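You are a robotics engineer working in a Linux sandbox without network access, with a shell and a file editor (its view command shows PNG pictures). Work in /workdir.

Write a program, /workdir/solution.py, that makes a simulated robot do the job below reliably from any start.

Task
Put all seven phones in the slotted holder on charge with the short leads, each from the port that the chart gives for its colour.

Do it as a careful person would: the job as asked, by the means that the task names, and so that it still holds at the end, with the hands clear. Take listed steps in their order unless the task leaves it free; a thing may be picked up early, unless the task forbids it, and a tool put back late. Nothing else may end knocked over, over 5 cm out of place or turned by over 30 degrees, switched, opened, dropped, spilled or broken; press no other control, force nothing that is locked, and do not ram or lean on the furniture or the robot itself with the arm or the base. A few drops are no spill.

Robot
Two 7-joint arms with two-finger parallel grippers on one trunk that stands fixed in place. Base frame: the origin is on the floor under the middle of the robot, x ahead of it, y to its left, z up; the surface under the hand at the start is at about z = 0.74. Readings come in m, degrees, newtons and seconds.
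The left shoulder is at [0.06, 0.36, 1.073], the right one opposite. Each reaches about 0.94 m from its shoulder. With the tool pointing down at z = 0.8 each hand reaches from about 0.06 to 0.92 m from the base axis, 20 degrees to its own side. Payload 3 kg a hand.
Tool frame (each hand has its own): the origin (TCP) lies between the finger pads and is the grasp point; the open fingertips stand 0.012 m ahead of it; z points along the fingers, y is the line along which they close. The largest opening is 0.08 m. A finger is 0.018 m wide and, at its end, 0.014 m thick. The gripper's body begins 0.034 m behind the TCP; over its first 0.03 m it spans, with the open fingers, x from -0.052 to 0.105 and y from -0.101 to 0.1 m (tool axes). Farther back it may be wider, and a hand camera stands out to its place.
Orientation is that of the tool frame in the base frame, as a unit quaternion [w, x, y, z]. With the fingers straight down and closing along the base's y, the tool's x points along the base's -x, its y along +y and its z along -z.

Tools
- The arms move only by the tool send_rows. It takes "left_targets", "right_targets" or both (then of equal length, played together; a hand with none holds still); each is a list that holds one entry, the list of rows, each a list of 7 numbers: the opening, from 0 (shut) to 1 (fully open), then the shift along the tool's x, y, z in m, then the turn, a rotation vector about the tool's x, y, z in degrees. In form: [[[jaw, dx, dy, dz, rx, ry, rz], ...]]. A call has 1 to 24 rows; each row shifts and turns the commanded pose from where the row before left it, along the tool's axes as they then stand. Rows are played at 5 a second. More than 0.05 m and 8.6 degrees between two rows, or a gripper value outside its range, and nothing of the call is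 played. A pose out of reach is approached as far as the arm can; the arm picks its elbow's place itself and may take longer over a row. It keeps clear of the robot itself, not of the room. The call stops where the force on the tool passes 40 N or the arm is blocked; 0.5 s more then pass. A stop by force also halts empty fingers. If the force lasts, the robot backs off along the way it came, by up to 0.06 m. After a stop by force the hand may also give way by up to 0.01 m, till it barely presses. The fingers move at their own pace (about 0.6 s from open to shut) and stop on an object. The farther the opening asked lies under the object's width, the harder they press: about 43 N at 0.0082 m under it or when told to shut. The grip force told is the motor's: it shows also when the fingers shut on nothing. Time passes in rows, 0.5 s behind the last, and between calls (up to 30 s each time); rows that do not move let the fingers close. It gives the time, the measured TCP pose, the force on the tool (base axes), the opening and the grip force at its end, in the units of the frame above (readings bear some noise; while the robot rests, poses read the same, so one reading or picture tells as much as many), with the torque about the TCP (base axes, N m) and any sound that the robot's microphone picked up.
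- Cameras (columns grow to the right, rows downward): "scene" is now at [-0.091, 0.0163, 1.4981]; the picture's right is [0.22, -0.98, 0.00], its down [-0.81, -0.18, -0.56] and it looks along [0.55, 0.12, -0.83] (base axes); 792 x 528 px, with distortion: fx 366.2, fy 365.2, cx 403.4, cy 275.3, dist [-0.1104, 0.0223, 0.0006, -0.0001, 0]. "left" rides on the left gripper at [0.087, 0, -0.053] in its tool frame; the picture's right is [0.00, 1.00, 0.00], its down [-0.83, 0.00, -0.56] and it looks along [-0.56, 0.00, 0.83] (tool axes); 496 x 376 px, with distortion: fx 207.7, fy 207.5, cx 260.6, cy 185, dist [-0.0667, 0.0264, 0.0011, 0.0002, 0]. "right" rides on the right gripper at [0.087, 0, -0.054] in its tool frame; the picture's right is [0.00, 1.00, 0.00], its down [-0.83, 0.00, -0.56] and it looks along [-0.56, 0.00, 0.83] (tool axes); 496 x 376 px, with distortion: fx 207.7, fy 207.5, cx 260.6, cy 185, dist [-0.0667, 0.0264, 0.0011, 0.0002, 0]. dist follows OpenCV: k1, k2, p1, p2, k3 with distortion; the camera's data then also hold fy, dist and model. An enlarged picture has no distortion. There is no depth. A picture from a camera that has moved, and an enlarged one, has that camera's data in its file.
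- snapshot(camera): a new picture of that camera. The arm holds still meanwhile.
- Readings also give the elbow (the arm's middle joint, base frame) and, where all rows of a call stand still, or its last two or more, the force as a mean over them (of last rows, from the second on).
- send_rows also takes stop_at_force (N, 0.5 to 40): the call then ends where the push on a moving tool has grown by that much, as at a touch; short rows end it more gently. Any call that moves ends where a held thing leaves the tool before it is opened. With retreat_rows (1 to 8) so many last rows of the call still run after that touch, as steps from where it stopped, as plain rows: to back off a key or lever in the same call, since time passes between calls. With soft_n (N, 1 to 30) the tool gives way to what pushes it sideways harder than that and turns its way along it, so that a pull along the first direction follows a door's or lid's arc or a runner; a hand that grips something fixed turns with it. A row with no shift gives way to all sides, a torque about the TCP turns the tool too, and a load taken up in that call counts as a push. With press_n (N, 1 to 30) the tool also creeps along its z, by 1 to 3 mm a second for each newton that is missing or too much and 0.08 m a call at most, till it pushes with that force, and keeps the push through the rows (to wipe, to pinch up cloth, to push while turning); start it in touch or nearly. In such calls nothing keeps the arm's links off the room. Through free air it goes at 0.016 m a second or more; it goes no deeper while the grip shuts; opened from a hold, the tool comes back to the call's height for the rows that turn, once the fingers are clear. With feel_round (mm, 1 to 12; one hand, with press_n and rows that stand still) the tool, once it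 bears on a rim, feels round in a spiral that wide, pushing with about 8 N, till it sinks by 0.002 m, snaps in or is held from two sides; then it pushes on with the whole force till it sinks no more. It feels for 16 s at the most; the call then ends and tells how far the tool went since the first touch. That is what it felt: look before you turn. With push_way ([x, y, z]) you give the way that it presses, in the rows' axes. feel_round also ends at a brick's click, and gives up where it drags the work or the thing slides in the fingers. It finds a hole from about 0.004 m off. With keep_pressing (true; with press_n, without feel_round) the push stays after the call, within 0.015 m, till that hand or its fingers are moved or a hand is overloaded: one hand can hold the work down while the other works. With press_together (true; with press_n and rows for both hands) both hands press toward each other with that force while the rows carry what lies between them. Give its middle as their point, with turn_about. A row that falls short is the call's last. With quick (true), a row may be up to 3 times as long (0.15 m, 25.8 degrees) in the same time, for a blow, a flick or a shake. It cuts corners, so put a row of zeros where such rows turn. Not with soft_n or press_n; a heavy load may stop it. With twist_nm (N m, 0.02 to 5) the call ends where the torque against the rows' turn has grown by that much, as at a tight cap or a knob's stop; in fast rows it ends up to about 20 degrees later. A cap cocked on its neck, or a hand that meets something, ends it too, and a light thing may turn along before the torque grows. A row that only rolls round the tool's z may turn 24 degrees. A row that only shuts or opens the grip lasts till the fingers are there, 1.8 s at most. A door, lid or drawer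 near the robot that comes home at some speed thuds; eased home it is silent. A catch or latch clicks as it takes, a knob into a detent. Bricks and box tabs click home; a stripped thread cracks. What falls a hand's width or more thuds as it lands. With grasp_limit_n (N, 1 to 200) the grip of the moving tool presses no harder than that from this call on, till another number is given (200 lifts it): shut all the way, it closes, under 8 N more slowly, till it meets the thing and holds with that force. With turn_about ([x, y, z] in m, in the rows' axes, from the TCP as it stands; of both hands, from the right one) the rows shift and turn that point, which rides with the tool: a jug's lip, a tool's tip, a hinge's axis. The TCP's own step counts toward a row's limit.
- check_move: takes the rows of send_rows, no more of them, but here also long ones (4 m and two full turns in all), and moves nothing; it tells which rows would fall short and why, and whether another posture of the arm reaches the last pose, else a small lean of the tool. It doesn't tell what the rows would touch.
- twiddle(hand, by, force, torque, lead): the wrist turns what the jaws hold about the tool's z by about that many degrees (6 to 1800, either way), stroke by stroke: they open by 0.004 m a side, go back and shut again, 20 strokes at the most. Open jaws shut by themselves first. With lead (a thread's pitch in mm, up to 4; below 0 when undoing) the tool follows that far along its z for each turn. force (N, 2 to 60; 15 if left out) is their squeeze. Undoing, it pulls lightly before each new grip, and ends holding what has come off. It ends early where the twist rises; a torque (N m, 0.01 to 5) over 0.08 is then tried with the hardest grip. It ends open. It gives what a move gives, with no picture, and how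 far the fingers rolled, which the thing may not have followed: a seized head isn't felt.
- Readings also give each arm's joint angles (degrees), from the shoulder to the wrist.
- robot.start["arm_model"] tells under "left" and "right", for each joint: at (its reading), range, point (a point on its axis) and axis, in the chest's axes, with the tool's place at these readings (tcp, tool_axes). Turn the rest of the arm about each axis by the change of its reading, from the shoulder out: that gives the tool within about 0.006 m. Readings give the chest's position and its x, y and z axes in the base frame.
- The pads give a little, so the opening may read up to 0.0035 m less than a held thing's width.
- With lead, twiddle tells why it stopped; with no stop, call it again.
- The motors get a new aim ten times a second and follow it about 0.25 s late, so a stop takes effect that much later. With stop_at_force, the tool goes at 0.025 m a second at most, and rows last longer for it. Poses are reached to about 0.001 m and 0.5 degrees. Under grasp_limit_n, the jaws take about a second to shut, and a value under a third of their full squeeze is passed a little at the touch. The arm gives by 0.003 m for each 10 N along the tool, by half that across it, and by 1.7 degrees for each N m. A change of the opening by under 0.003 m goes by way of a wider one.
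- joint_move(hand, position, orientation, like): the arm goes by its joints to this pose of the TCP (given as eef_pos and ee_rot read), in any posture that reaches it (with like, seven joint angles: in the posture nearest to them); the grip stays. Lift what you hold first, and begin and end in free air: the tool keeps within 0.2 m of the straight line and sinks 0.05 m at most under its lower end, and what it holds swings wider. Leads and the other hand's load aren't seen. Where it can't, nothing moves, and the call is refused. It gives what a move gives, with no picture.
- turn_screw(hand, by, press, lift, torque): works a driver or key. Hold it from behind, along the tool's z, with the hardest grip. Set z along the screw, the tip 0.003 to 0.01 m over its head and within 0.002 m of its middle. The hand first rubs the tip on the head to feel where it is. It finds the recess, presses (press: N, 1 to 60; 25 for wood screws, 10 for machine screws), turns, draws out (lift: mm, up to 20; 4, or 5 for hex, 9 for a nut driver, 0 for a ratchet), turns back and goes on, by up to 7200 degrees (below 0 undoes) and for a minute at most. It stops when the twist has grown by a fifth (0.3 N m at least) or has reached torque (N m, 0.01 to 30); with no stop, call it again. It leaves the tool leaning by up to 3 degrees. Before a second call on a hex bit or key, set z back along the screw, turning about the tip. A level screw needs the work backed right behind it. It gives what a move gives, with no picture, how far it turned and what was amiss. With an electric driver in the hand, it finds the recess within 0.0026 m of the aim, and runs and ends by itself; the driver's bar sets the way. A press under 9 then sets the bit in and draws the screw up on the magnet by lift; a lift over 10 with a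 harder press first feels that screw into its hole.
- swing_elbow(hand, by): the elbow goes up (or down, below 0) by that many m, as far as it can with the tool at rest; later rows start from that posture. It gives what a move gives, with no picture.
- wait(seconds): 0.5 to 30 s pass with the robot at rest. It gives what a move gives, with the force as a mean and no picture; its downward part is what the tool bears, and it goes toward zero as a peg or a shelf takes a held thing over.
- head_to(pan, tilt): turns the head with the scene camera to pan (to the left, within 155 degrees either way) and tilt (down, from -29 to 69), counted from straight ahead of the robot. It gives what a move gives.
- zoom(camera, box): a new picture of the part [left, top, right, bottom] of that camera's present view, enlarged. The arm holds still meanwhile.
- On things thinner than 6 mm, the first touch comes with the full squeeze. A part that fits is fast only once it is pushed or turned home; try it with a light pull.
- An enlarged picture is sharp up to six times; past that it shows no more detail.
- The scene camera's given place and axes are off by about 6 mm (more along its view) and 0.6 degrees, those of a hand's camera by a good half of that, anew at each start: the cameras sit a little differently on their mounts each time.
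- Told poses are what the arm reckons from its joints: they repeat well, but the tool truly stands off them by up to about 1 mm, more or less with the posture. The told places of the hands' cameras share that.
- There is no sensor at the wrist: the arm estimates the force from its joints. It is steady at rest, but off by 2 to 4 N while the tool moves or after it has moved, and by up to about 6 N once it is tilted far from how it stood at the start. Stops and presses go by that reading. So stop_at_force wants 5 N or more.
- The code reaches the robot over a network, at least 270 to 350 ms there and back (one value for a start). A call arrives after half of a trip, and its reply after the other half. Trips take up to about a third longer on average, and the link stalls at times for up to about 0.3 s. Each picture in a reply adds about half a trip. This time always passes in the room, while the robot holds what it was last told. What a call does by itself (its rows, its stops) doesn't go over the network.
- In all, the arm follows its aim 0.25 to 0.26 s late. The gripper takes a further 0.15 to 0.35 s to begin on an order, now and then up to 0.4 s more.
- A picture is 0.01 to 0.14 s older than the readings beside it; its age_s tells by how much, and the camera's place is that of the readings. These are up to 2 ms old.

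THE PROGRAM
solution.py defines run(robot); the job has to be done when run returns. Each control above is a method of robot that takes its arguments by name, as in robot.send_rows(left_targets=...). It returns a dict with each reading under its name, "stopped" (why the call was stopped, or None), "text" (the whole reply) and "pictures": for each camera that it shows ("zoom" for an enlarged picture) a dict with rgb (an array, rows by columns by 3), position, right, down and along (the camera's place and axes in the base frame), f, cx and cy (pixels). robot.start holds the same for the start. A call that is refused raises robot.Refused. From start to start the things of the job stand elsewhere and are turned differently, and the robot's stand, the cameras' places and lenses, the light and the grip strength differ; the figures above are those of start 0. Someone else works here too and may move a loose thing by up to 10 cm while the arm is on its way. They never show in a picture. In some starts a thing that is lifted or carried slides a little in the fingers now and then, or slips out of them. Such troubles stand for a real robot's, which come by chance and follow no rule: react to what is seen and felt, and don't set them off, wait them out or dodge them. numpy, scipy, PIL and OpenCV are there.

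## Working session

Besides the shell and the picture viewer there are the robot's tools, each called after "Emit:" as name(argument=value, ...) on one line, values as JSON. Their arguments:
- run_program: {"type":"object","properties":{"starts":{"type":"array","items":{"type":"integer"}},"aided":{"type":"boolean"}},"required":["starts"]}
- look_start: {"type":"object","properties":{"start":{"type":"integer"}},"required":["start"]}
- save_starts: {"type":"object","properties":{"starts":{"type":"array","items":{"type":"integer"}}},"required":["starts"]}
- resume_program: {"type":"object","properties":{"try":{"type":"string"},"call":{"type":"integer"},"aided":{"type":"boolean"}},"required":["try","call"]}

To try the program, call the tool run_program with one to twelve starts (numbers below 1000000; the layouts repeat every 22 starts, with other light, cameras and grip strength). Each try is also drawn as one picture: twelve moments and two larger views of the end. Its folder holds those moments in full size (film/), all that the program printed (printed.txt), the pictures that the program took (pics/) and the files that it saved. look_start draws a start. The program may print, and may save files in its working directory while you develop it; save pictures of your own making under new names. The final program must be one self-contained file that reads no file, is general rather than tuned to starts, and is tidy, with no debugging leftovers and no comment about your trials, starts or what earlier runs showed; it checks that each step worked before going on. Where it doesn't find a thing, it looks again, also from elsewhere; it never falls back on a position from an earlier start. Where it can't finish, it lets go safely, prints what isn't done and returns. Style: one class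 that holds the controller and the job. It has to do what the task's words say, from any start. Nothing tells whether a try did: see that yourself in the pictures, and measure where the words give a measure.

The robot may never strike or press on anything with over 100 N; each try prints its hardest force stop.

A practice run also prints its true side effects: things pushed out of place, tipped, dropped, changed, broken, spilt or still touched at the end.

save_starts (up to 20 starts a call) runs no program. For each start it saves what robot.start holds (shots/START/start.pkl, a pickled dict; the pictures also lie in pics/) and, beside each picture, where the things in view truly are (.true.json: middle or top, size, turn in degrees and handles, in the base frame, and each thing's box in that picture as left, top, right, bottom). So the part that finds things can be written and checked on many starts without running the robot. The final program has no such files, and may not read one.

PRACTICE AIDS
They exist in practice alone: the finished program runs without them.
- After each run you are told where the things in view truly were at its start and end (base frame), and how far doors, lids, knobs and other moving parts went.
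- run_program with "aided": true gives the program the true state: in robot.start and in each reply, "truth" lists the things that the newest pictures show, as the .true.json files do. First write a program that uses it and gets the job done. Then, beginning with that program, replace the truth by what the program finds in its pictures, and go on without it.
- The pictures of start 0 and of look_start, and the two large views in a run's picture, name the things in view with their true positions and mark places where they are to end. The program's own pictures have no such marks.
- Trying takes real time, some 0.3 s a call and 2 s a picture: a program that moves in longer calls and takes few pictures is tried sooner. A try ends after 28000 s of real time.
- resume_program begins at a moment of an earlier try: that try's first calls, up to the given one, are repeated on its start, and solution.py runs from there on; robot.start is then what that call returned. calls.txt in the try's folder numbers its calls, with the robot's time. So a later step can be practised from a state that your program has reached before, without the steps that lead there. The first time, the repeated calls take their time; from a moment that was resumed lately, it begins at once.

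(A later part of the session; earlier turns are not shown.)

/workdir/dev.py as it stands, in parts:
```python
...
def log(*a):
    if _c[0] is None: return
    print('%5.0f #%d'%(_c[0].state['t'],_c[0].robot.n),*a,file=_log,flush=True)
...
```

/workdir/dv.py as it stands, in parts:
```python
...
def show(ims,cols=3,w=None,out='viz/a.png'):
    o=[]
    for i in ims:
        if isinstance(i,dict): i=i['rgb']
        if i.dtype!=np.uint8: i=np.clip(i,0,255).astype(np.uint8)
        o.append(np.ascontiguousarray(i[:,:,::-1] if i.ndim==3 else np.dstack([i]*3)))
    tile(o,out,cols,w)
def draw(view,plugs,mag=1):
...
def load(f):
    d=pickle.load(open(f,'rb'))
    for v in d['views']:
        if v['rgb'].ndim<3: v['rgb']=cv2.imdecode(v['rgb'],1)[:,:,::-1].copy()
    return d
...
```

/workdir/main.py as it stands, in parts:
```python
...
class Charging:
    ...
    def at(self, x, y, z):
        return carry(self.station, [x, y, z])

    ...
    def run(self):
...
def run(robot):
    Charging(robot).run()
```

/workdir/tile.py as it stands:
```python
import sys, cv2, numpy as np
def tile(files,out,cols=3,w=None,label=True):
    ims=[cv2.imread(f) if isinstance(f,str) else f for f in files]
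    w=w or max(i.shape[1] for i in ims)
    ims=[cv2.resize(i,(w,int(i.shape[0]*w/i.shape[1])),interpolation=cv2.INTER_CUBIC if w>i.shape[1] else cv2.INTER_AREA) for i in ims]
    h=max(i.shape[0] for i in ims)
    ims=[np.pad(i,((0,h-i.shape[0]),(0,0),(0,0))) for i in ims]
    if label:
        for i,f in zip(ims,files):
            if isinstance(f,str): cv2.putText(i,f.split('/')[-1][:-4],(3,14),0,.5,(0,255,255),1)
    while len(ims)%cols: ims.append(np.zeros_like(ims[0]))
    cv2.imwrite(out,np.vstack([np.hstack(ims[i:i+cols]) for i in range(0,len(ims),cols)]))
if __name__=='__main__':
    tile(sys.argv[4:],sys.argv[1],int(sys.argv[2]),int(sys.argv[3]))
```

Emit:
run_program(starts=[0,1,2,3,5,10,12,13])

```text
start 0: the program ran to its end; ended at 1502 s after 798 calls; force stops 3, the hardest at 46 N; side effects: ch lead3 a on the floor; picture: runs/013_start0/film.png
truly, at the start (base frame, m): short lead middle [0.355, 0.024, 0.742]; wide plug middle [0.347, 0.21, 0.744], turned 91.0 degrees; slim plug middle [0.363, -0.16, 0.743], turned 94.0 degrees; short lead middle [0.384, 0.09, 0.742]; wide plug middle [0.393, 0.276, 0.744], turned 86.0 degrees; slim plug middle [0.376, -0.093, 0.743], turned 88.0 degrees; short lead middle [0.402, 0.028, 0.742]; wide plug middle [0.407, 0.214, 0.744], turned 87.0 degrees; slim plug middle [0.396, -0.156, 0.743], turned 89.0 degrees; short lead middle [0.433, 0.086, 0.742]; wide plug middle [0.433, 0.272, 0.744], turned 88.0 degrees; slim plug middle [0.433, -0.098, 0.743], turned 93.0 degrees; short lead middle [0.458, 0.042, 0.742]; wide plug middle [0.458, 0.228, 0.744], turned 88.0 degrees; slim plug middle [0.458, -0.142, 0.743], turned 93.0 degrees; short lead middle [0.483, 0.086, 0.742]
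truly, at the end (base frame, m): short lead middle [0.645, -0.035, 0.913]; wide plug middle [0.568, -0.049, 0.812], turned 90.0 degrees; slim plug middle [0.635, 0.027, 0.89], turned 89.0 degrees; short lead middle [0.584, -0.056, 0.88]; wide plug middle [0.568, -0.011, 0.812], turned 90.0 degrees; slim plug middle [0.635, -0.049, 0.892], turned -89.0 degrees; short lead middle [0.493, -0.006, 0.792]; wide plug middle [0.568, 0.028, 0.814], turned 91.0 degrees; slim plug middle [0.506, 0.078, 0.75], turned 124.0 degrees; short lead middle [0.283, 0.225, 0.017]; wide plug middle [0.344, 0.267, 0.004], turned -95.0 degrees; short lead middle [0.639, 0.001, 0.903]; wide plug middle [0.568, 0.065, 0.812], turned 90.0 degrees; slim plug middle [0.634, -0.011, 0.89], turned 90.0 degrees; short lead middle [0.496, 0.135, 0.777]; wide plug middle [0.569, 0.103, 0.812], turned -90.0 degrees
Not done: port 3
real time 3556

start 1: the program ran to its end; ended at 776 s after 448 calls; force stops 0; side effects: none; picture: runs/013_start1/film.png
truly, at the start (base frame, m): short lead middle [0.346, 0.062, 0.743]; wide plug middle [0.349, 0.242, 0.744], turned 116.0 degrees; slim plug middle [0.376, -0.117, 0.743], turned -14.0 degrees; short lead middle [0.382, 0.148, 0.743]; wide plug middle [0.371, 0.333, 0.744], turned 99.0 degrees; slim plug middle [0.387, -0.035, 0.743], turned 88.0 degrees; short lead middle [0.366, 0.083, 0.744]; wide plug middle [0.342, 0.256, 0.752], turned 149.0 degrees; slim plug middle [0.336, -0.096, 0.743], turned 50.0 degrees; short lead middle [0.42, 0.138, 0.742]; wide plug middle [0.409, 0.324, 0.744], turned 94.0 degrees; slim plug middle [0.431, -0.045, 0.743], turned 125.0 degrees; short lead middle [0.458, 0.092, 0.742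]; wide plug middle [0.458, 0.278, 0.744], turned 88.0 degrees; slim plug middle [0.458, -0.092, 0.743], turned 93.0 degrees; short lead middle [0.501, 0.148, 0.742]
truly, at the end (base frame, m): short lead middle [0.352, 0.001, 0.747]; wide plug middle [0.385, -0.038, 0.748], turned 56.0 degrees; slim plug middle [0.352, 0.164, 0.746], turned 171.0 degrees; short lead middle [0.339, 0.026, 0.747]; wide plug middle [0.329, -0.08, 0.748], turned -135.0 degrees; slim plug middle [0.373, 0.115, 0.746], turned -105.0 degrees; short lead middle [0.527, -0.063, 0.802]; wide plug middle [0.568, 0.039, 0.812], turned 90.0 degrees; slim plug middle [0.407, -0.145, 0.743], turned -49.0 degrees; short lead middle [0.565, 0.009, 0.885]; wide plug middle [0.568, 0.001, 0.812], turned 90.0 degrees; slim plug middle [0.634, 0.077, 0.891], turned 90.0 degrees; short lead middle [0.466, 0.092, 0.742]; wide plug middle [0.458, 0.278, 0.744], turned 88.0 degrees; slim plug middle [0.459, -0.091, 0.743], turned 40.0 degrees; short lead middle [0.502, 0.148, 0.742]
Not done: port 6
real time 1449

start 2: the program ran to its end; ended at 806 s after 426 calls; force stops 0; side effects: none; picture: runs/013_start2/film.png
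truly, at the start (base frame, m): short lead middle [0.353, -0.129, 0.742]; wide plug middle [0.349, 0.057, 0.744], turned 89.0 degrees; slim plug middle [0.357, -0.312, 0.743], turned 92.0 degrees; short lead middle [0.367, -0.068, 0.742]; wide plug middle [0.359, 0.117, 0.744], turned 91.0 degrees; slim plug middle [0.375, -0.252, 0.743], turned 94.0 degrees; short lead middle [0.408, -0.108, 0.742]; wide plug middle [0.408, 0.078, 0.744], turned 88.0 degrees; slim plug middle [0.408, -0.292, 0.743], turned 93.0 degrees; short lead middle [0.433, -0.064, 0.742]; wide plug middle [0.433, 0.122, 0.744], turned 88.0 degrees; slim plug middle [0.433, -0.248, 0.743], turned 93.0 degrees; short lead middle [0.461, -0.123, 0.742]; wide plug middle [0.459, 0.063, 0.744], turned 89.0 degrees; slim plug middle [0.464, -0.306, 0.743], turned 92.0 degrees; short lead middle [0.48, -0.057, 0.742]
truly, at the end (base frame, m): short lead middle [0.3, 0.003, 0.744]; wide plug middle [0.342, 0.083, 0.748], turned -43.0 degrees; slim plug middle [0.348, -0.111, 0.748], turned -97.0 degrees; short lead middle [0.564, -0.187, 0.853]; wide plug middle [0.568, -0.199, 0.812], turned 90.0 degrees; slim plug middle [0.632, -0.123, 0.891], turned 90.0 degrees; short lead middle [0.41, -0.108, 0.742]; wide plug middle [0.408, 0.078, 0.744], turned 89.0 degrees; slim plug middle [0.409, -0.291, 0.743], turned -7.0 degrees; short lead middle [0.406, -0.033, 0.754]; wide plug middle [0.355, 0.074, 0.748], turned 142.0 degrees; slim plug middle [0.427, -0.202, 0.743], turned -147.0 degrees; short lead middle [0.461, -0.123, 0.742]; wide plug middle [0.459, 0.063, 0.744], turned 89.0 degrees; slim plug middle [0.464, -0.306, 0.743], turned 93.0 degrees; short lead middle [0.64, -0.203, 0.912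]
Not done: port 6
real time 1736

start 3: the program ran to its end; ended at 459 s after 259 calls; force stops 1, the hardest at 40 N; side effects: none; picture: runs/013_start3/film.png
truly, at the start (base frame, m): short lead middle [0.39, -0.052, 0.742]; wide plug middle [0.386, 0.134, 0.744], turned 90.0 degrees; slim plug middle [0.394, -0.236, 0.743], turned 92.0 degrees; short lead middle [0.421, -0.015, 0.742]; wide plug middle [0.421, 0.171, 0.744], turned 88.0 degrees; slim plug middle [0.421, -0.198, 0.743], turned 94.0 degrees; short lead middle [0.442, -0.083, 0.742]; wide plug middle [0.451, 0.103, 0.744], turned 93.0 degrees; slim plug middle [0.432, -0.266, 0.743], turned 87.0 degrees; short lead middle [0.466, -0.013, 0.742]; wide plug middle [0.46, 0.173, 0.744], turned 88.0 degrees; slim plug middle [0.472, -0.196, 0.743], turned 92.0 degrees; short lead middle [0.51, -0.073, 0.742]; wide plug middle [0.506, 0.113, 0.744], turned 90.0 degrees; slim plug middle [0.515, -0.257, 0.743], turned 92.0 degrees; short lead middle [0.563, -0.002, 0.742]
truly, at the end (base frame, m): short lead middle [0.505, -0.13, 0.776]; wide plug middle [0.637, -0.147, 0.807], turned 0.0 degrees; slim plug middle [0.341, -0.082, 0.736], turned 79.0 degrees; short lead middle [0.536, -0.167, 0.793]; wide plug middle [0.618, -0.149, 0.812], turned 90.0 degrees; slim plug middle [0.398, -0.196, 0.746], turned -45.0 degrees; short lead middle [0.442, -0.083, 0.742]; wide plug middle [0.451, 0.103, 0.744], turned 91.0 degrees; slim plug middle [0.432, -0.266, 0.743], turned 88.0 degrees; short lead middle [0.466, -0.013, 0.742]; wide plug middle [0.46, 0.173, 0.744], turned 87.0 degrees; slim plug middle [0.472, -0.196, 0.743], turned 93.0 degrees; short lead middle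 [0.51, -0.073, 0.742]; wide plug middle [0.506, 0.113, 0.744], turned 90.0 degrees; slim plug middle [0.515, -0.257, 0.743], turned 66.0 degrees; short lead middle [0.563, -0.002, 0.742]
Not done: port 7
real time 852

start 5: the program ran to its end; ended at 2130 s after 1213 calls; force stops 0; side effects: ch lead4 a on the floor; ch lead4 c on the floor; picture: runs/013_start5/film.png
truly, at the start (base frame, m): short lead middle [0.438, -0.116, 0.742]; wide plug middle [0.436, 0.07, 0.744], turned 89.0 degrees; slim plug middle [0.44, -0.3, 0.743], turned 92.0 degrees; short lead middle [0.483, -0.014, 0.742]; wide plug middle [0.483, 0.172, 0.744], turned 88.0 degrees; slim plug middle [0.483, -0.198, 0.743], turned 93.0 degrees; short lead middle [0.508, -0.058, 0.742]; wide plug middle [0.508, 0.128, 0.744], turned 88.0 degrees; slim plug middle [0.508, -0.242, 0.743], turned 93.0 degrees; short lead middle [0.531, -0.002, 0.742]; wide plug middle [0.529, 0.184, 0.744], turned 89.0 degrees; slim plug middle [0.533, -0.186, 0.743], turned 92.0 degrees; short lead middle [0.562, -0.061, 0.742]; wide plug middle [0.556, 0.125, 0.744], turned 81.0 degrees; slim plug middle [0.568, -0.245, 0.743], turned 92.0 degrees; short lead middle [0.57, -0.005, 0.742]
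truly, at the end (base frame, m): short lead middle [0.742, -0.136, 0.917]; wide plug middle [0.668, -0.149, 0.812], turned 90.0 degrees; slim plug middle [0.735, -0.073, 0.89], turned 90.0 degrees; short lead middle [0.651, -0.15, 0.873]; wide plug middle [0.668, -0.111, 0.812], turned 90.0 degrees; slim plug middle [0.734, -0.149, 0.891], turned 93.0 degrees; short lead middle [0.66, -0.059, 0.838]; wide plug middle [0.621, 0.032, 0.744], turned 140.0 degrees; slim plug middle [0.734, -0.11, 0.89], turned -89.0 degrees; short lead middle [0.686, 0.045, 0.869]; wide plug middle [0.667, 0.003, 0.813], turned 89.0 degrees; slim plug middle [0.735, 0.079, 0.89], turned -90.0 degrees; short lead middle [0.334, 0.095, 0.003]; wide plug middle [0.32, 0.155, 0.007], turned -36.0 degrees; slim plug middle [0.442, 0.102, 0.004], turned 51.0 degrees; short lead middle [0.679, -0.024, 0.867]
Not done: port 2
real time 4666

start 10: the program ran to its end; ended at 1064 s after 590 calls; force stops 3, the hardest at 42 N; side effects: none; picture: runs/013_start10/film.png
truly, at the start (base frame, m): short lead middle [0.491, -0.055, 0.742]; wide plug middle [0.486, 0.131, 0.744], turned 90.0 degrees; slim plug middle [0.495, -0.238, 0.743], turned 92.0 degrees; short lead middle [0.527, -0.004, 0.742]; wide plug middle [0.521, 0.182, 0.744], turned 90.0 degrees; slim plug middle [0.533, -0.187, 0.743], turned 93.0 degrees; short lead middle [0.564, -0.066, 0.742]; wide plug middle [0.555, 0.119, 0.744], turned 91.0 degrees; slim plug middle [0.574, -0.25, 0.743], turned 94.0 degrees; short lead middle [0.574, -0.009, 0.742]; wide plug middle [0.564, 0.177, 0.744], turned 91.0 degrees; slim plug middle [0.584, -0.193, 0.743], turned 94.0 degrees; short lead middle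 [0.608, -0.058, 0.742]; wide plug middle [0.608, 0.128, 0.744], turned 88.0 degrees; slim plug middle [0.608, -0.242, 0.743], turned 93.0 degrees; short lead middle [0.633, -0.014, 0.742]
truly, at the end (base frame, m): short lead middle [0.716, -0.087, 0.849]; wide plug middle [0.718, -0.149, 0.812], turned 89.0 degrees; slim plug middle [0.783, -0.073, 0.891], turned 90.0 degrees; short lead middle [0.723, -0.124, 0.865]; wide plug middle [0.718, -0.111, 0.812], turned 90.0 degrees; slim plug middle [0.784, -0.149, 0.89], turned 91.0 degrees; short lead middle [0.642, -0.136, 0.8]; wide plug middle [0.718, -0.035, 0.812], turned 90.0 degrees; slim plug middle [0.51, -0.23, 0.743], turned -90.0 degrees; short lead middle [0.753, -0.039, 0.868]; wide plug middle [0.718, -0.073, 0.812], turned 90.0 degrees; slim plug middle [0.785, 0.003, 0.89], turned -90.0 degrees; short lead middle [0.474, 0.258, 0.745]; wide plug middle [0.413, 0.363, 0.745], turned 146.0 degrees; slim plug middle [0.527, 0.088, 0.745], turned -82.0 degrees; short lead middle [0.504, 0.053, 0.745]
Not done: port 3
real time 2326

start 12: the program ran to its end; ended at 1143 s after 624 calls; force stops 0; side effects: ch lead2 a on the floor; ch lead2 c on the floor; picture: runs/013_start12/film.png
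truly, at the start (base frame, m): short lead middle [0.507, -0.003, 0.742]; wide plug middle [0.507, 0.183, 0.744], turned 88.0 degrees; slim plug middle [0.507, -0.187, 0.743], turned 91.0 degrees; short lead middle [0.533, 0.036, 0.742]; wide plug middle [0.533, 0.222, 0.744], turned 88.0 degrees; slim plug middle [0.533, -0.148, 0.743], turned 93.0 degrees; short lead middle [0.55, -0.016, 0.742]; wide plug middle [0.552, 0.17, 0.744], turned 88.0 degrees; slim plug middle [0.549, -0.2, 0.743], turned 91.0 degrees; short lead middle [0.583, 0.036, 0.742]; wide plug middle [0.583, 0.222, 0.744], turned 88.0 degrees; slim plug middle [0.583, -0.148, 0.743], turned 93.0 degrees; short lead middle [0.6, -0.02, 0.742]; wide plug middle [0.609, 0.165, 0.744], turned 85.0 degrees; slim plug middle [0.591, -0.204, 0.743], turned 88.0 degrees; short lead middle [0.672, 0.05, 0.742]
truly, at the end (base frame, m): short lead middle [0.732, -0.101, 0.872]; wide plug middle [0.718, -0.061, 0.812], turned 90.0 degrees; slim plug middle [0.783, -0.099, 0.891], turned -92.0 degrees; short lead middle [0.734, -0.04, 0.86]; wide plug middle [0.718, -0.099, 0.812], turned 90.0 degrees; slim plug middle [0.784, -0.023, 0.891], turned 89.0 degrees; short lead middle [0.357, -0.322, 0.004]; wide plug middle [0.424, -0.257, 0.008], turned 78.0 degrees; slim plug middle [0.187, -0.308, 0.007], turned -100.0 degrees; short lead middle [0.732, 0.025, 0.87]; wide plug middle [0.718, -0.023, 0.812], turned 90.0 degrees; slim plug middle [0.785, 0.053, 0.89], turned 90.0 degrees; short lead middle [0.607, -0.02, 0.742]; wide plug middle [0.609, 0.165, 0.744], turned 88.0 degrees; slim plug middle [0.592, -0.202, 0.743], turned 27.0 degrees; short lead middle [0.481, 0.062, 0.743]
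Not done: port 4
real time 2640

start 13: the program ran to its end; ended at 428 s after 244 calls; force stops 1, the hardest at 40 N; side effects: none; picture: runs/013_start13/film.png
truly, at the start (base frame, m): short lead middle [0.486, 0.063, 0.742]; wide plug middle [0.486, 0.248, 0.744], turned 88.0 degrees; slim plug middle [0.486, -0.121, 0.743], turned 91.0 degrees; short lead middle [0.52, 0.074, 0.742]; wide plug middle [0.519, 0.26, 0.744], turned 89.0 degrees; slim plug middle [0.521, -0.11, 0.743], turned 91.0 degrees; short lead middle [0.556, 0.031, 0.742]; wide plug middle [0.558, 0.217, 0.744], turned 88.0 degrees; slim plug middle [0.554, -0.153, 0.743], turned 91.0 degrees; short lead middle [0.582, 0.1, 0.742]; wide plug middle [0.578, 0.285, 0.744], turned 90.0 degrees; slim plug middle [0.586, -0.084, 0.743], turned 92.0 degrees; short lead middle [0.606, 0.036, 0.742]; wide plug middle [0.598, 0.222, 0.744], turned 91.0 degrees; slim plug middle [0.615, -0.147, 0.743], turned 94.0 degrees; short lead middle [0.633, 0.086, 0.742]
truly, at the end (base frame, m): short lead middle [0.485, 0.064, 0.742]; wide plug middle [0.486, 0.25, 0.744], turned 88.0 degrees; slim plug middle [0.482, -0.12, 0.743], turned 87.0 degrees; short lead middle [0.647, -0.121, 0.799]; wide plug middle [0.718, -0.049, 0.812], turned 91.0 degrees; slim plug middle [0.505, -0.107, 0.744], turned -133.0 degrees; short lead middle [0.556, 0.031, 0.742]; wide plug middle [0.558, 0.217, 0.744], turned 87.0 degrees; slim plug middle [0.554, -0.153, 0.743], turned 94.0 degrees; short lead middle [0.582, 0.1, 0.742]; wide plug middle [0.578, 0.285, 0.744], turned 90.0 degrees; slim plug middle [0.586, -0.084, 0.743], turned 92.0 degrees; short lead middle [0.606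, 0.036, 0.742]; wide plug middle [0.598, 0.222, 0.744], turned 91.0 degrees; slim plug middle [0.615, -0.147, 0.743], turned 94.0 degrees; short lead middle [0.633, 0.086, 0.742]
Not done: port 7
real time 562
```

```bash
cd /workdir; for s in 0 1 2 3 5 10 12 13; do echo "== $s"; grep TROUBLE runs/013_start$s/log.txt | cut -c12-90 | sed 's/^[0-9 ]*//' | sort | uniq -c; done; cut -c1-200 runs/013_start13/log.txt
```

```text
== 0
      1 TROUBLE the wide plug was not taken over
== 1
      1 ROUBLE the slim plug was not taken over
      1 TROUBLE a move ended early: out of reach
      7 TROUBLE the slim plug is not in the fingers
== 2
== 3
      1 ROUBLE the slim plug was not taken over
      1 TROUBLE the slim plug cannot be taken where it lies
      3 TROUBLE the slim plug is not where it was seen
      1 TROUBLE the wide plug could not be gripped in its slot
== 5
      3 TROUBLE no wide plug could be got at
      1 TROUBLE the slim plug cannot be taken where it lies
      6 TROUBLE the slim plug is not where it was seen
      1 TROUBLE the slim plug was not taken over
      1 TROUBLE the wide plug was not taken over
== 10
      2 TROUBLE a move ended early: stopped in row 20 (right hand): the force on the to
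      1 TROUBLE the wide plug is not where it was seen
      3 TROUBLE the wide plug was not taken over
== 12
== 13
      2 ROUBLE the slim plug is not in the fingers
      7 TROUBLE the slim plug is not in the fingers
   49 #28 [0.7179 0.0647 0.8024] yaw 0.12 [array([ 0.394 , -0.9696, -4.8404]), array([ 2.4549, -1.5003, -5.1662]), array([-1.035 , -0.0301,  0.4944])]
   49 #30 PORT 7 []
   49 #33   hard ['0.05 wide 0.97 c0.01 [-199 205 3.5] h', '0.16 wide 0.98 c0.42 [-232 194 3.6] h', '0.28 wide 0.96 c0.00 [-140 230 3.6] h']
   49 #33 pick left wide [-199 205 3.5] head 89 pitch -1 roll 1 strain 0.31 4 clear 0.079
   67 #38   fit 0.96 top 0.97 [-199 205 3.7] head 90 pitch 1 roll 3 crowd 0.00
   73 #41   gripped 0.015 [-0.399  -0.092  -0.0259] None
   74 #42   pass width lean 20 [0.     0.0105 0.0024]
   85 #48   taken 0.0147 0.007 [0.2, 0.1, -0.2]
  100 #57   seen 0.89 [ 0.9814 -0.0288  0.    ] touch [ 0.1009 -0.2052  5.692 ] False
  106 #58   felt [-0.2991 -0.0052  0.992 ] True  it sank and bears again, or is held from two sides; the commanded pose is now t
  112 #64 PORT 7 ['wide']
  112 #67   ends ['-1.2=3.9/11.4/0.85 [-221 -164 5.7] head 157 pitch -1 roll -40', '10.3=10.4/0.4/0.94 [-233 -196 3.9] head -92 pitch 1 roll 0', '11.0=14.5/19.8/0.58 [-32 -208 4.8] head 97 pitch -1 ro
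  112 #67 pick right slim [-221 -164 5.7] head 157 pitch -1 roll -40 strain 0.52 4 clear 0.133
  130 #72   fit 0.86 top 0.84 [-221 -164 5.6] head 157 pitch -1 roll -25 crowd 1.00
  135 #75   gripped 0.0 [ 0.297  -0.4079  5.0364] None
  137 #76 TROUBLE the slim plug is not in the fingers
  146 #84 PORT 7 ['wide']
  146 #87   ends ['-2.3=3.4/7.6/0.95 [-223 -168 3.3] head 159 pitch -0 roll -3', '11.2=11.5/0.5/0.97 [-165 -228 3.9] head -92 pitch 1 roll -0', '11.9=12.2/0.4/0.98 [-237 -196 3.2] head -89 pitch -2 ro
  146 #87 pick right slim [-223 -168 3.3] head 159 pitch -0 roll -3 strain 0.49 4 clear 0.137
  165 #92   fit 0.84 top 0.92 [-223 -168 5.0] head 159 pitch -1 roll 6 crowd 1.00
  170 #95   gripped 0.0 [0.1441 0.3237 5.1043] None
  172 #96 TROUBLE the slim plug is not in the fingers
  182 #104 PORT 7 ['wide']
  182 #107   ends ['-2.3=3.2/8.9/0.92 [-222 -168 3.0] head 159 pitch -0 roll -2', '11.2=11.5/0.4/0.97 [-165 -228 3.9] head -92 pitch 1 roll -0', '12.1=12.4/0.5/0.98 [-236 -195 3.2] head -89 pitch -2 r
  182 #107 pick right slim [-222 -168 3.0] head 159 pitch -0 roll -2 strain 0.49 4 clear 0.137
  200 #112   fit 0.89 top 0.91 [-223 -168 3.8] head 159 pitch -2 roll -7 crowd 1.00
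  205 #115   gripped 0.0 [-0.1043  0.4202  5.2776] None
  206 #116 TROUBLE the slim plug is not in the fingers
  216 #124 PORT 7 ['wide']
  216 #127   ends ['-2.3=3.4/14.8/0.95 [-223 -168 3.3] head 159 pitch -1 roll -2', '11.3=11.6/0.4/0.97 [-165 -228 3.9] head -92 pitch 1 roll -0', '12.0=12.3/0.4/0.98 [-238 -195 3.8] head -93 pitch 1 r
  216 #127 pick right slim [-223 -168 3.3] head 159 pitch -1 roll -2 strain 0.49 4 clear 0.137
  234 #132   fit 0.90 top 0.95 [-223 -168 5.1] head 159 pitch 1 roll -6 crowd 1.00
  239 #135   gripped 0.0 [-0.1054  0.264   4.7223] None
  240 #136 TROUBLE the slim plug is not in the fingers
  250 #144 PORT 7 ['wide']
  250 #147   ends ['-2.4=3.3/15.1/0.95 [-222 -168 3.0] head 159 pitch -0 roll -2', '11.0=11.2/0.4/0.97 [-238 -195 3.8] head -93 pitch 1 roll -1', '11.2=11.5/0.5/0.98 [-165 -228 3.9] head -92 pitch 2 r
  250 #147 pick right slim [-222 -168 3.0] head 159 pitch -0 roll -2 strain 0.49 4 clear 0.137
  268 #152   fit 0.92 top 0.91 [-223 -168 5.1] head 159 pitch 1 roll -7 crowd 1.00
  273 #155   gripped 0.0 [ 0.0444 -0.3482  4.8753] None
  274 #156 TROUBLE the slim plug is not in the fingers
  285 #164 PORT 7 ['wide']
  285 #167   ends ['-2.2=3.6/11.7/0.95 [-222 -168 3.0] head 159 pitch -0 roll -2', '10.8=11.1/0.4/0.98 [-237 -196 3.9] head -93 pitch 1 roll -1', '11.7=11.9/0.4/0.97 [-165 -228 3.9] head -92 pitch 1 r
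  285 #167 pick right slim [-222 -168 3.0] head 159 pitch -0 roll -2 strain 0.48 4 clear 0.137
  303 #172   fit 0.92 top 0.91 [-223 -168 4.4] head 159 pitch -1 roll -7 crowd 1.00
  308 #175   gripped 0.0 [0.0741 0.3099 5.1234] None
  310 #176 TROUBLE the slim plug is not in the fingers
  319 #184 PORT 7 ['wide']
  319 #187   ends ['-2.1=3.5/15.5/0.92 [-222 -168 3.0] head 159 pitch -0 roll -2', '11.1=11.4/0.4/0.98 [-237 -195 3.8] head -93 pitch 1 roll -1', '11.4=11.7/0.4/0.97 [-165 -228 3.9] head -92 pitch 2 r
  319 #187 pick right slim [-222 -168 3.0] head 159 pitch -0 roll -2 strain 0.48 4 clear 0.137
  337 #192   fit 0.89 top 0.88 [-223 -168 5.0] head 159 pitch 1 roll -6 crowd 1.00
  342 #195   gripped 0.0 [ 0.7057 -0.3518  4.8304] None
  344 #196 TROUBLE the slim plug is not in the fingers
  354 #204 PORT 7 ['wide']
  354 #207   ends ['-1.9=3.6/14.6/0.92 [-222 -168 3.0] head 159 pitch -0 roll -2', '11.2=11.6/0.6/0.97 [-165 -228 3.9] head -92 pitch 1 roll -0', '12.1=12.4/0.5/0.97 [-236 -195 3.2] head -89 pitch -2 
  354 #207 pick right slim [-222 -168 3.0] head 159 pitch -0 roll -2 strain 0.48 4 clear 0.137
  372 #212   fit 0.88 top 0.88 [-223 -167 5.2] head 159 pitch 1 roll -6 crowd 1.00
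  377 #215   gripped 0.0 [-0.2452  0.1808  4.5966] None
  379 #216 TROUBLE the slim plug is not in the fingers
  390 #224 PORT 7 ['wide']
  390 #227   ends ['-2.1=3.4/14.0/0.92 [-222 -168 3.0] head 159 pitch -0 roll -2', '11.3=11.6/0.4/0.97 [-165 -228 3.9] head -92 pitch 1 roll -0', '12.1=12.3/0.4/0.97 [-236 -195 3.2] head -89 pitch -2 
  390 #227 pick right slim [-222 -168 3.0] head 159 pitch -0 roll -2 strain 0.49 4 clear 0.137
  408 #232   fit 0.88 top 0.91 [-223 -168 5.0] head 159 pitch 1 roll -7 crowd 1.00
  413 #235   gripped 0.0 [-0.2681  0.6498  4.973 ] None
  415 #236 TROUBLE the slim plug is not in the fingers
```

```bash
cd /workdir && cat > lg.py <<'EOF'
import sys,re,glob
# compact log: lg.py run [from_call to_call]
f='runs/%s/log.txt'%sys.argv[1]; lo=int(sys.argv[2]) if len(sys.argv)>2 else 0; hi=int(sys.argv[3]) if len(sys.argv)>3 else 1e9
out=''
for l in open(f):
    m=re.match(r'\s*(\d+) #(\d+) (.*)',l)
    if not m: out+='\n'+l.rstrip(); continue
    n=int(m[2]); t=m[3].strip()
    if not lo<=n<=hi: continue
    t=re.sub(r' pitch -?[0-2] ',' ',t); t=t.replace('head ','h').replace('roll ','r').replace('pitch ','p').replace('strain ','s').replace('clear ','cl')
    if t.startswith('PORT'): out+='\n#%d %s'%(n,t.replace("'",'').replace('PORT ','P'))
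    elif t.startswith('hard'): pass
    elif t.startswith('ends'):
        e=eval(t[5:]); out+=' E[%s|%s]'%(e[0].split(' ')[0]+('' if float(e[0].split('=')[0])<2.5 else e[0][e[0].index(' '):]),e[1].split('=')[0] if len(e)>1 else '')
    elif t.startswith('pick'): out+=' | '+re.sub(r' cl\S+','',t[5:]).replace('right','R').replace('left','L')
    elif t.startswith('fit'): out+=' f'+t[4:8]+' z'+re.search(r'([-\d.]+)\]',t)[1]+' '+t.split(' ')[-3]+' c'+t[-4:]
    elif t.startswith('gripped'): v=re.findall(r'-?\d+\.\d*(?:e-?\d+)?',t); out+=' g%.1f^%.1f'%(float(v[0])*1000,float(v[3]))
    elif t.startswith('pass'): out+=' '+t.split(' ')[1][0]+t.split(' ')[3]
    elif t.startswith('taken'): v=t.split(' '); out+=' t%.1f/%.1f'%(float(v[1])*1000,float(v[2])*1000)
    elif t.startswith('centre'): out+=' ctr%.1f'%(float(t.split(' ')[1])*1000)
    elif t.startswith('seen'): v=re.findall(r'-?\d+\.\d*(?:e-?\d+)?',t); out+=' see%s(%.1f,%.1f)z%.1f%s'%(v[0],float(v[1]),float(v[2]),float(v[6]),'*' if 'True' in t else '')
    elif t.startswith('felt'): v=re.findall(r'-?\d+\.\d*(?:e-?\d+)?',t); out+=' felt(%.1f,%.1f,%.1f)%s'%(*map(float,v[:3]),'*' if 'True' in t else '')
    elif t.startswith('TROUBLE'): out+=' !#%d %s'%(n,t[8:70])
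    else: out+=' '+t[:150]
print(out)
EOF
for s in 0 2 3 12; do echo "== $s"; python3 lg.py 013_start$s | tail -n +2; done
```

```text
== 0
#30 P7 [] | L wide [-223 154 4.5] h94 r1 s0.81 4 f0.96 z3.5 r-0 c0.00 g14.6^-0.2 w20 t14.6/7.2 see0.88(-0.8,0.5)z2.2 felt(0.4,-1.0,-2.4)*
#64 P7 [wide] E[0.2=5.9/9.2/0.96|12.2] | L slim [-245 -204 3.7] h-176 r-3 s0.49 6 f0.97 z3.8 r-16 c0.00 g10.6^-0.3 w12 bring left 0.49 3 t10.6/5.9 see0.82(0.5,0.3)z2.7 felt(0.4,1.0,0.2)*
#98 P7 [wide, slim]
#100 P6 [] | L wide [-176 220 3.7] h87 r0 s0.61 4 f0.98 z3.9 r0 c0.00 g14.6^-0.0 w20 t14.6/7.0 see0.88(-0.9,0.6)z3.2 felt(0.5,-0.8,-0.9)*
#134 P6 [wide] E[-1.7=3.8/7.0/0.91|3.0] | R slim [-222 -144 6.2] h165 r-40 s0.69 6 f0.84 z4.6 r-28 c0.00 g10.6^0.2 w12 bring right 0.45 3 t10.6/5.9 see0.81(0.4,0.7)z1.2*
#167 P6 [wide, slim]
#169 P5 [] | L wide [-136 216 4.0] h89 r-1 s0.52 4 f0.98 z3.4 r0 c0.00 g14.6^-0.0 w20 t14.6/7.0 see0.87(-0.7,0.5)z7.0 felt(-0.1,-0.7,-1.8)*
#205 P5 [wide] E[3.4=7.2/3.9/0.97 [-204 -251 3.1] h-156 r1|9.8] take out wide right
#222 P5 [] | L wide [-161 158 3.7] h87 r-1 s0.60 4 f0.98 z3.9 r0 c0.00 g14.6^0.1 w20 bring left 0.40 3 t14.6/7.2 see0.87(-0.6,0.2)z1.6 felt(0.8,-0.3,-2.2)*
#258 P5 [wide] E[-2.7=2.1/5.2/0.93|6.4] | L slim [-195 -194 6.3] h-180 r88 s0.48 6 f0.76 z5.8 r-87 c0.75 g5.9^1.0 t12 bring left 0.48 3 t5.9/5.9 ctr11.0 t11.0/5.9 see0.84(0.2,0.0)z0.9*
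#300 P5 [wide, slim]
#302 P4 [] | L wide [-85 217 3.6] h88 r-1 s0.38 4 f0.95 z3.5 r1 c0.00 g14.6^0.2 w20 t14.6/7.0 see0.87(-0.6,0.3)z-0.1*
#337 P4 [wide] E[5.8=8.9/4.2/0.81 [-197 -206 3.2] h-164 r0|9.8] take out wide right
#354 P4 [] | L wide [-111 173 4.1] h89 r-1 s0.44 4 f0.97 z3.5 r0 c0.00 g14.6^0.2 w20 t14.6/7.0 see0.87(-0.7,0.3)z1.5 felt(0.3,-0.7,-2.2)*
#390 P4 [wide] E[2.1=6.3/4.3/0.98|8.4] | L slim [-201 -214 3.4] h-153 r0 s0.49 6 f0.79 z4.8 r8 c0.93 g10.6^1.0 w12 bring left 0.45 3 t10.6/5.9 see0.81(1.1,0.3)z3.1 felt(-0.5,0.9,-0.6)*
#424 P4 [wide, slim]
#426 P3 [] | L wide [-252 -249 7.9] h134 r-83 s0.61 4 f0.91 z7.6 r-81 c0.00 g7.2^-0.1 t20 bring left 0.39 3 t7.2/8.0 ctr15.0 t15.0/7.0 see0.88(-0.3,0.1)z3.1*
#468 P3 [wide] E[4.7=10.6/7.7/0.98 [-206 70 7.1] h106 r-43|5.7] take out wide right
#485 P3 [] | R slim [-268 52 3.2] h120 r-0 s1.06 6 f0.92 z3.5 r1 c0.00 g10.6^0.7 | R wide [-226 165 7.3] h168 r90 s0.50 6 f0.94 z8.3 r-90 c0.00 g7.2^0.2 t20 bring right 0.54 3 t7.2/7.6 ctr15.0 t10.6/2.3 !#533 the wide plug was not taken over
#548 P3 [] | R wide [-198 126 8.9] h-151 r-70 s0.55 4 f0.86 z7.8 r-72 c0.44 g7.0^0.5 t20 bring right 0.39 3 t7.0/7.4 ctr15.6 t15.0/7.0 see0.85(-0.5,0.9)z6.2 felt(-0.7,-0.1,1.8)*
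#591 P3 [wide] E[3.2=6.8/4.1/0.91 [-252 -31 3.4] h-156 r-2|10.7] take out wide right
#608 P3 [] | R slim [-189 91 3.4] h56 r-0 s0.63 4 f0.92 z4.4 r2 c0.00 g10.6^-0.1 | R wide [-231 121 7.6] h-154 r89 s0.63 4 f0.93 z8.8 r-90 c0.01 g7.2^-0.6 t20 bring right 0.40 3 t7.2/7.2 ctr15.0 t15.0/7.0 see0.56(1.2,6.0)z2.1 felt(0.9,0.6,-0.8)*
#669 P3 [wide] E[5.2=7.7/3.0/0.90 [-196 -154 6.9] h-137 r73|6.9] take out wide right
#686 P3 [] | R slim [-255 107 7.1] h153 r-78 s0.52 6 f0.98 z6.6 r-75 c0.00 g5.9^0.6 | R wide [-214 79 4.5] h-82 r-1 s0.31 4 f0.73 z4.2 r1 c0.49 g14.6^0.6 w20 t14.6/7.2 see0.87(-0.1,0.4)z1.8 felt(0.4,-0.5,-2.3)*
#738 P3 [wide] E[2.9=7.2/4.4/0.98 [-196 -156 6.8] h-103 r-41|8.7] take out wide right
#755 P3 [] | L wide [-168 -150 7.6] h141 r-40 s0.54 4 f0.85 z8.4 r-60 c0.16 g7.0^-0.3 t20 bring left 0.36 3 t7.0/7.2 ctr15.2 t15.2/7.2 see0.89(-0.5,0.2)z-0.8 felt(1.2,-0.2,-2.8)*
== 2
#30 P7 [] | L wide [-211 212 4.4] h94 r0 s0.71 4 f0.89 z3.6 r-1 c0.00 g14.6^0.1 w20 bring left 0.49 3 t14.6/7.1 see0.82(0.3,1.5)z9.0 felt(1.8,-0.4,0.1)*
#64 P7 [wide] E[1.5=4.5/3.3/0.95|5.6] | L slim [-213 -169 6.4] h-146 r-53 s0.54 6 f0.96 z6.6 r-56 c0.92 g5.8^1.4 t12 bring left 0.44 3 t5.8/5.8 ctr10.9 t10.9/5.8 see0.78(0.7,0.2)z1.2*
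#106 P7 [wide, slim]
#108 P6 [] | L wide [-220 157 4.5] h93 r-0 s0.64 4 f0.97 z3.4 r-0 c0.00 g14.6^-0.2 w20 t14.6/7.1 see0.84(0.2,0.8)z8.0 felt(1.4,-0.5,-1.3)*
#142 P6 [wide] E[-0.7=3.4/4.3/0.98|7.2] | L slim [-222 -212 7.2] h-163 r-38 s0.56 6 f0.97 z5.8 r-40 c0.00 g11.9^-0.3 t12 bring left 0.52 3 t5.4/5.8 ctr10.9 t10.9/5.8 see0.78(0.1,0.3)z2.4 felt(1.4,0.1,-0.1)*
#185 P6 [wide] E[3.8=8.8/7.1/0.85 [-39 -8 4.4] h46 r83|5.8] take out wide left
#202 P6 [] | R wide [-193 135 8.2] h-34 r-90 s0.15 4 f0.89 z8.8 r89 c0.00 g7.1^-0.1 t20 t7.1/8.2 ctr15.3 t15.0/7.1 see0.84(0.2,0.3)z7.0 felt(-0.5,-0.8,2.8)*
#245 P6 [wide] E[25.9=30.0/21.6/0.68 [-82 -146 5.0] h94 r-45|26.0] take out wide left
#262 P6 [] | L wide [-136 217 4.1] h89 r0 s0.50 4 f0.93 z3.4 r-1 c0.00 g15.0^0.2 w20 t15.0/7.1 see0.83(0.5,0.5)z7.7 felt(0.9,-0.1,-0.8)*
#298 P6 [wide] E[-2.6=2.5/7.0/0.85|3.2] | L slim [-194 -182 6.7] h170 r90 s0.51 6 f0.85 z5.5 r-84 c0.00 g5.8^0.3 t12 bring left 0.46 3 t5.8/5.8 ctr11.2 t11.2/5.8 see0.77(1.5,0.7)z1.8*
#340 P6 [wide] E[25.7=30.0/30.0/0.72 [-204 -28 5.7] h-9 r-89|26.0] take out wide left
#357 P6 [] | L wide [-97 223 4.5] h94 r1 s0.41 4 f0.96 z3.4 r-0 c0.00 g14.6^-0.1 w20 t14.6/7.1 see0.83(0.4,0.5)z8.7 felt(1.8,-0.3,-0.0)*
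#393 P6 [wide] E[-0.3=3.6/4.4/0.92|4.8] | L slim [-220 -237 3.2] h-136 r-0 s0.89 6 f0.94 z3.1 r1 c0.00 g10.5^0.0 w12 bring left 0.50 3 t10.5/5.8 see0.78(0.9,1.0)z6.9 felt(1.4,-0.2,0.4)*
== 3
#30 P7 [] | L wide [-234 178 4.4] h92 r3 s0.63 4 f0.94 z4.3 r0 c0.00 g14.9^0.2 w20 t14.9/7.0 see0.84(1.4,0.2)z9.1 felt(-1.7,-0.3,0.5)*
#64 P7 [wide] E[-1.5=4.5/6.4/0.99|11.8] | L slim [-254 -156 6.9] h167 r-45 s0.61 4 f0.95 z6.7 r-44 c0.00 g11.8^0.0 w12 bring left 0.38 3 t11.8/12.2 !#85 the slim plug was not taken over
#100 P7 [wide] E[3.2=7.3/11.3/0.68 [-62 -205 6.2] h94 r-37|19.9] take out wide left
#117 P7 [] | L wide [-216 151 7.1] h-167 r-89 s0.65 4 f0.92 z8.5 r-90 c0.00 g7.3^-0.1 t20 bring left 0.37 3 t7.3/7.9 ctr15.4 t15.3/7.8 see0.86(1.0,-0.1)z7.0 felt(-0.7,1.1,-0.3)*
#160 P7 [wide] E[10.7=11.7/3.3/0.61 [-287 -40 5.8] h155 r-87|13.7] take out wide left !#167 the wide plug could not be gripped in its slot
#175 P7 [] | L wide [-198 215 4.0] h89 r-0 s0.56 4 f0.93 z4.8 r-0 c0.00 g15.0^-0.1 w20 t14.9/7.3 see0.61(1.8,-0.6)z8.8 felt(-2.0,-0.2,0.4)*
#209 P7 [wide] E[0.7=4.6/9.4/0.64|1.0] | R slim [-80 -120 4.5] h169 r88 s0.43 4 f0.16 z15.9 r-5 c0.27 !#217 the slim plug cannot be taken where it lies
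#224 P7 [wide] E[-0.6=3.5/11.3/0.68|-0.3] | R slim [-100 -112 4.6] h167 r88 s0.46 4 !#229 the slim plug is not where it was seen
#236 P7 [wide] E[-0.7=3.3/12.4/0.65|1.8] | R slim [-105 -111 4.3] h167 r88 s0.47 4 !#241 the slim plug is not where it was seen
#248 P7 [wide] E[-0.5=3.5/13.7/0.66|2.0] | R slim [-107 -110 4.6] h167 r89 s0.48 4 !#253 the slim plug is not where it was seen
== 12
#30 P7 [] | L wide [-186 217 3.5] h89 r-0 s0.30 4 f0.91 z4.0 r-1 c0.00 g15.0^0.1 w20 t15.0/7.1 see0.82(0.3,-0.1)z2.2 felt(0.1,-0.2,-1.2)*
#64 P7 [wide] E[1.5=3.9/3.7/0.78|7.5] | R slim [-204 -168 5.4] h-162 r89 s0.56 4 f0.70 z5.9 r-86 c0.83 g5.8^1.8 t20 t5.8/5.8 ctr11.2 t11.2/5.8 see0.85(0.1,-0.2)z0.7*
#106 P7 [wide, slim]
#108 P6 [] | L wide [-211 181 3.5] h88 r0 s0.36 4 f0.96 z4.1 r-1 c0.00 g15.0^-0.3 w20 t15.0/7.1 see0.82(0.6,-0.1)z6.0 felt(-0.8,-0.2,-2.0)*
#142 P6 [wide] E[-0.9=4.6/5.8/0.96|9.7] | R slim [-230 -195 6.3] h-178 r-33 s0.58 4 f0.92 z5.9 r-35 c0.00 g12.2^-0.0 w36 bring right 0.30 3 t10.9/5.4 see0.70(-1.4,3.8)z7.5 felt(0.0,-1.0,6.2) see0.68(1.9,-0.4)z6.3 felt(4.0,4.1,6.3) see0.78(-1.3,3.2)z6.1 felt(-2.7,0.1,-0.0)*
#188 P6 [wide, slim]
#190 P5 [] | L wide [-167 165 3.5] h88 r0 s0.25 4 f0.98 z3.6 r0 c0.00 g15.0^-0.1 w20 t15.0/7.1 see0.82(0.9,0.0)z6.8 felt(-0.6,-0.5,-1.0)*
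#224 P5 [wide] E[5.0=8.5/3.6/0.98 [-205 -203 3.1] h-135 r-6|5.6] take out wide right
#241 P5 [] | L wide [-136 217 4.2] h89 r0 s0.18 4 f0.97 z3.6 r0 c0.00 g15.0^-0.3 w20 t15.0/7.1 see0.82(1.1,0.2)z6.6 felt(-0.4,-0.5,-0.3)*
#277 P5 [wide] E[-1.9=2.8/6.4/0.80|0.0] | R slim [-194 -208 6.3] h-165 r88 s0.44 4 f0.79 z7.2 r87 c0.04 g5.8^-0.0 t12 t5.8/5.8 ctr11.2 t11.2/5.8 see0.86(0.3,-0.4)z1.1 felt(0.3,-0.6,-2.3)*
#320 P5 [wide, slim]
#322 P4 [] | L wide [-51 230 4.2] h88 r0 s0.14 4 f0.96 z3.8 r0 c0.00 g15.0^0.6 w20 t15.0/7.1 see0.81(0.8,0.1)z2.6 felt(-0.3,-0.4,-1.8)*
#358 P4 [wide] E[24.4=30.0/6.6/0.93 [-290 -40 5.9] h169 r-43|26.2] take out wide left
#375 P4 [] | L wide [-211 154 8.7] h176 r70 s0.51 4 f0.90 z8.0 r71 c0.00 g7.1^0.5 t20 t7.1/7.1 ctr15.0 t15.0/7.1 see0.81(0.5,-0.1)z3.7 felt(0.0,-0.3,-0.3)*
#418 P4 [wide] E[26.0=30.0/30.0/0.66 [-23 -302 6.2] h-1 r72|27.7] take out wide left
#435 P4 [] | L wide [-255 142 4.1] h-120 r-1 s0.43 6 f0.93 z4.0 r1 c0.14 g15.0^0.6 w20 bring left 0.33 3 t15.0/7.1 see0.75(1.2,1.1)z4.4 felt(-0.9,-1.6,-0.2)*
#469 P4 [wide] E[24.4=30.0/5.9/0.95 [-285 41 3.1] h172 r1|25.3] take out wide left
#486 P4 [] | L wide [-193 154 4.2] h180 r-8 s0.54 4 f0.64 z14.8 r10 c0.76 g15.0^-0.0 w20 bring left 0.37 3 t15.0/7.1 see0.83(1.4,-0.5)z8.4 felt(-1.0,0.4,3.9)*
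#520 P4 [wide] E[26.2=30.0/30.0/0.63 [-23 -302 6.1] h-1 r72|26.3] take out wide left
#537 P4 [] | R slim [-228 -85 5.4] h-85 r89 s0.32 4 f0.90 z6.3 r88 c0.00 g5.8^0.1 | R slim [-210 -187 5.3] h-96 r89 s0.38 4 f0.85 z8.4 r88 c0.00 g5.8^-0.1 | R wide [-195 104 3.8] h-38 r-3 s0.15 4 f0.77 z7.4 r4 c0.79 g15.3^-0.2 w20 t15.3/7.1 see0.89(-1.0,-0.1)z3.0 felt(1.1,-0.1,0.4)*
#607 P4 [wide] E[26.2=30.0/30.0/0.63 [-23 -302 6.1] h-1 r72|27.7] take out wide left
```

```bash
cd /workdir && cat > at.py <<'EOF'
import sys,re
from dv import *
# at.py COLS run:call[:name[:view]] ... -> first kept file of that name at/after the call
ims=[]
for a in sys.argv[2:]:
    p=a.split(':'); run=p[0] if '_' in p[0] else None
    if run is None: run=last; p=[run]+p
    last=run
    name=p[2] if len(p)>2 else 'survey'; vi=p[3] if len(p)>3 else '0'
    T={int(l.split()[0]):float(l.split()[1]) for l in open('runs/%s/moves.txt'%run) if 'REFUSED' not in l}
    t=T[max(k for k in T if k<=int(p[1]))] if int(p[1])>=min(T) else 0
    for f in sorted(glob.glob('runs/%s/k*_%s.pkl'%(run,name))):
        d=pickle.load(open(f,'rb'))
        if d['state']['t']>=t-.06: break
    d=load(f); P=[q for q in d['rest'][0] if q[0]>.62] if name=='survey' else [(0,d['rest'][1],d['rest'][0])] if name in('pick','lost') else []
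    if vi.endswith('n'): P=[]; vi=vi[:-1]
    for v in (d['views'] if vi=='a' else [d['views'][int(i)] for i in vi]):
        im=draw(v,P); cv2.putText(im,'%s #%s %s'%(run[4:],p[1],f.split('/')[-1][:-4]),(4,14),0,.5,(255,255,0),1,cv2.LINE_AA); ims.append(im)
c=int(sys.argv[1]); show(ims,c,1560//c if c>1 else None)
EOF
python3 at.py 3 013_start0:205:survey:0n 258:survey:0n 337:survey:0n 390:survey:0n 426:survey:0n 468:survey:0n 485:survey:0n 591:survey:0n 669:survey:0n
```

```text
(no output)
```

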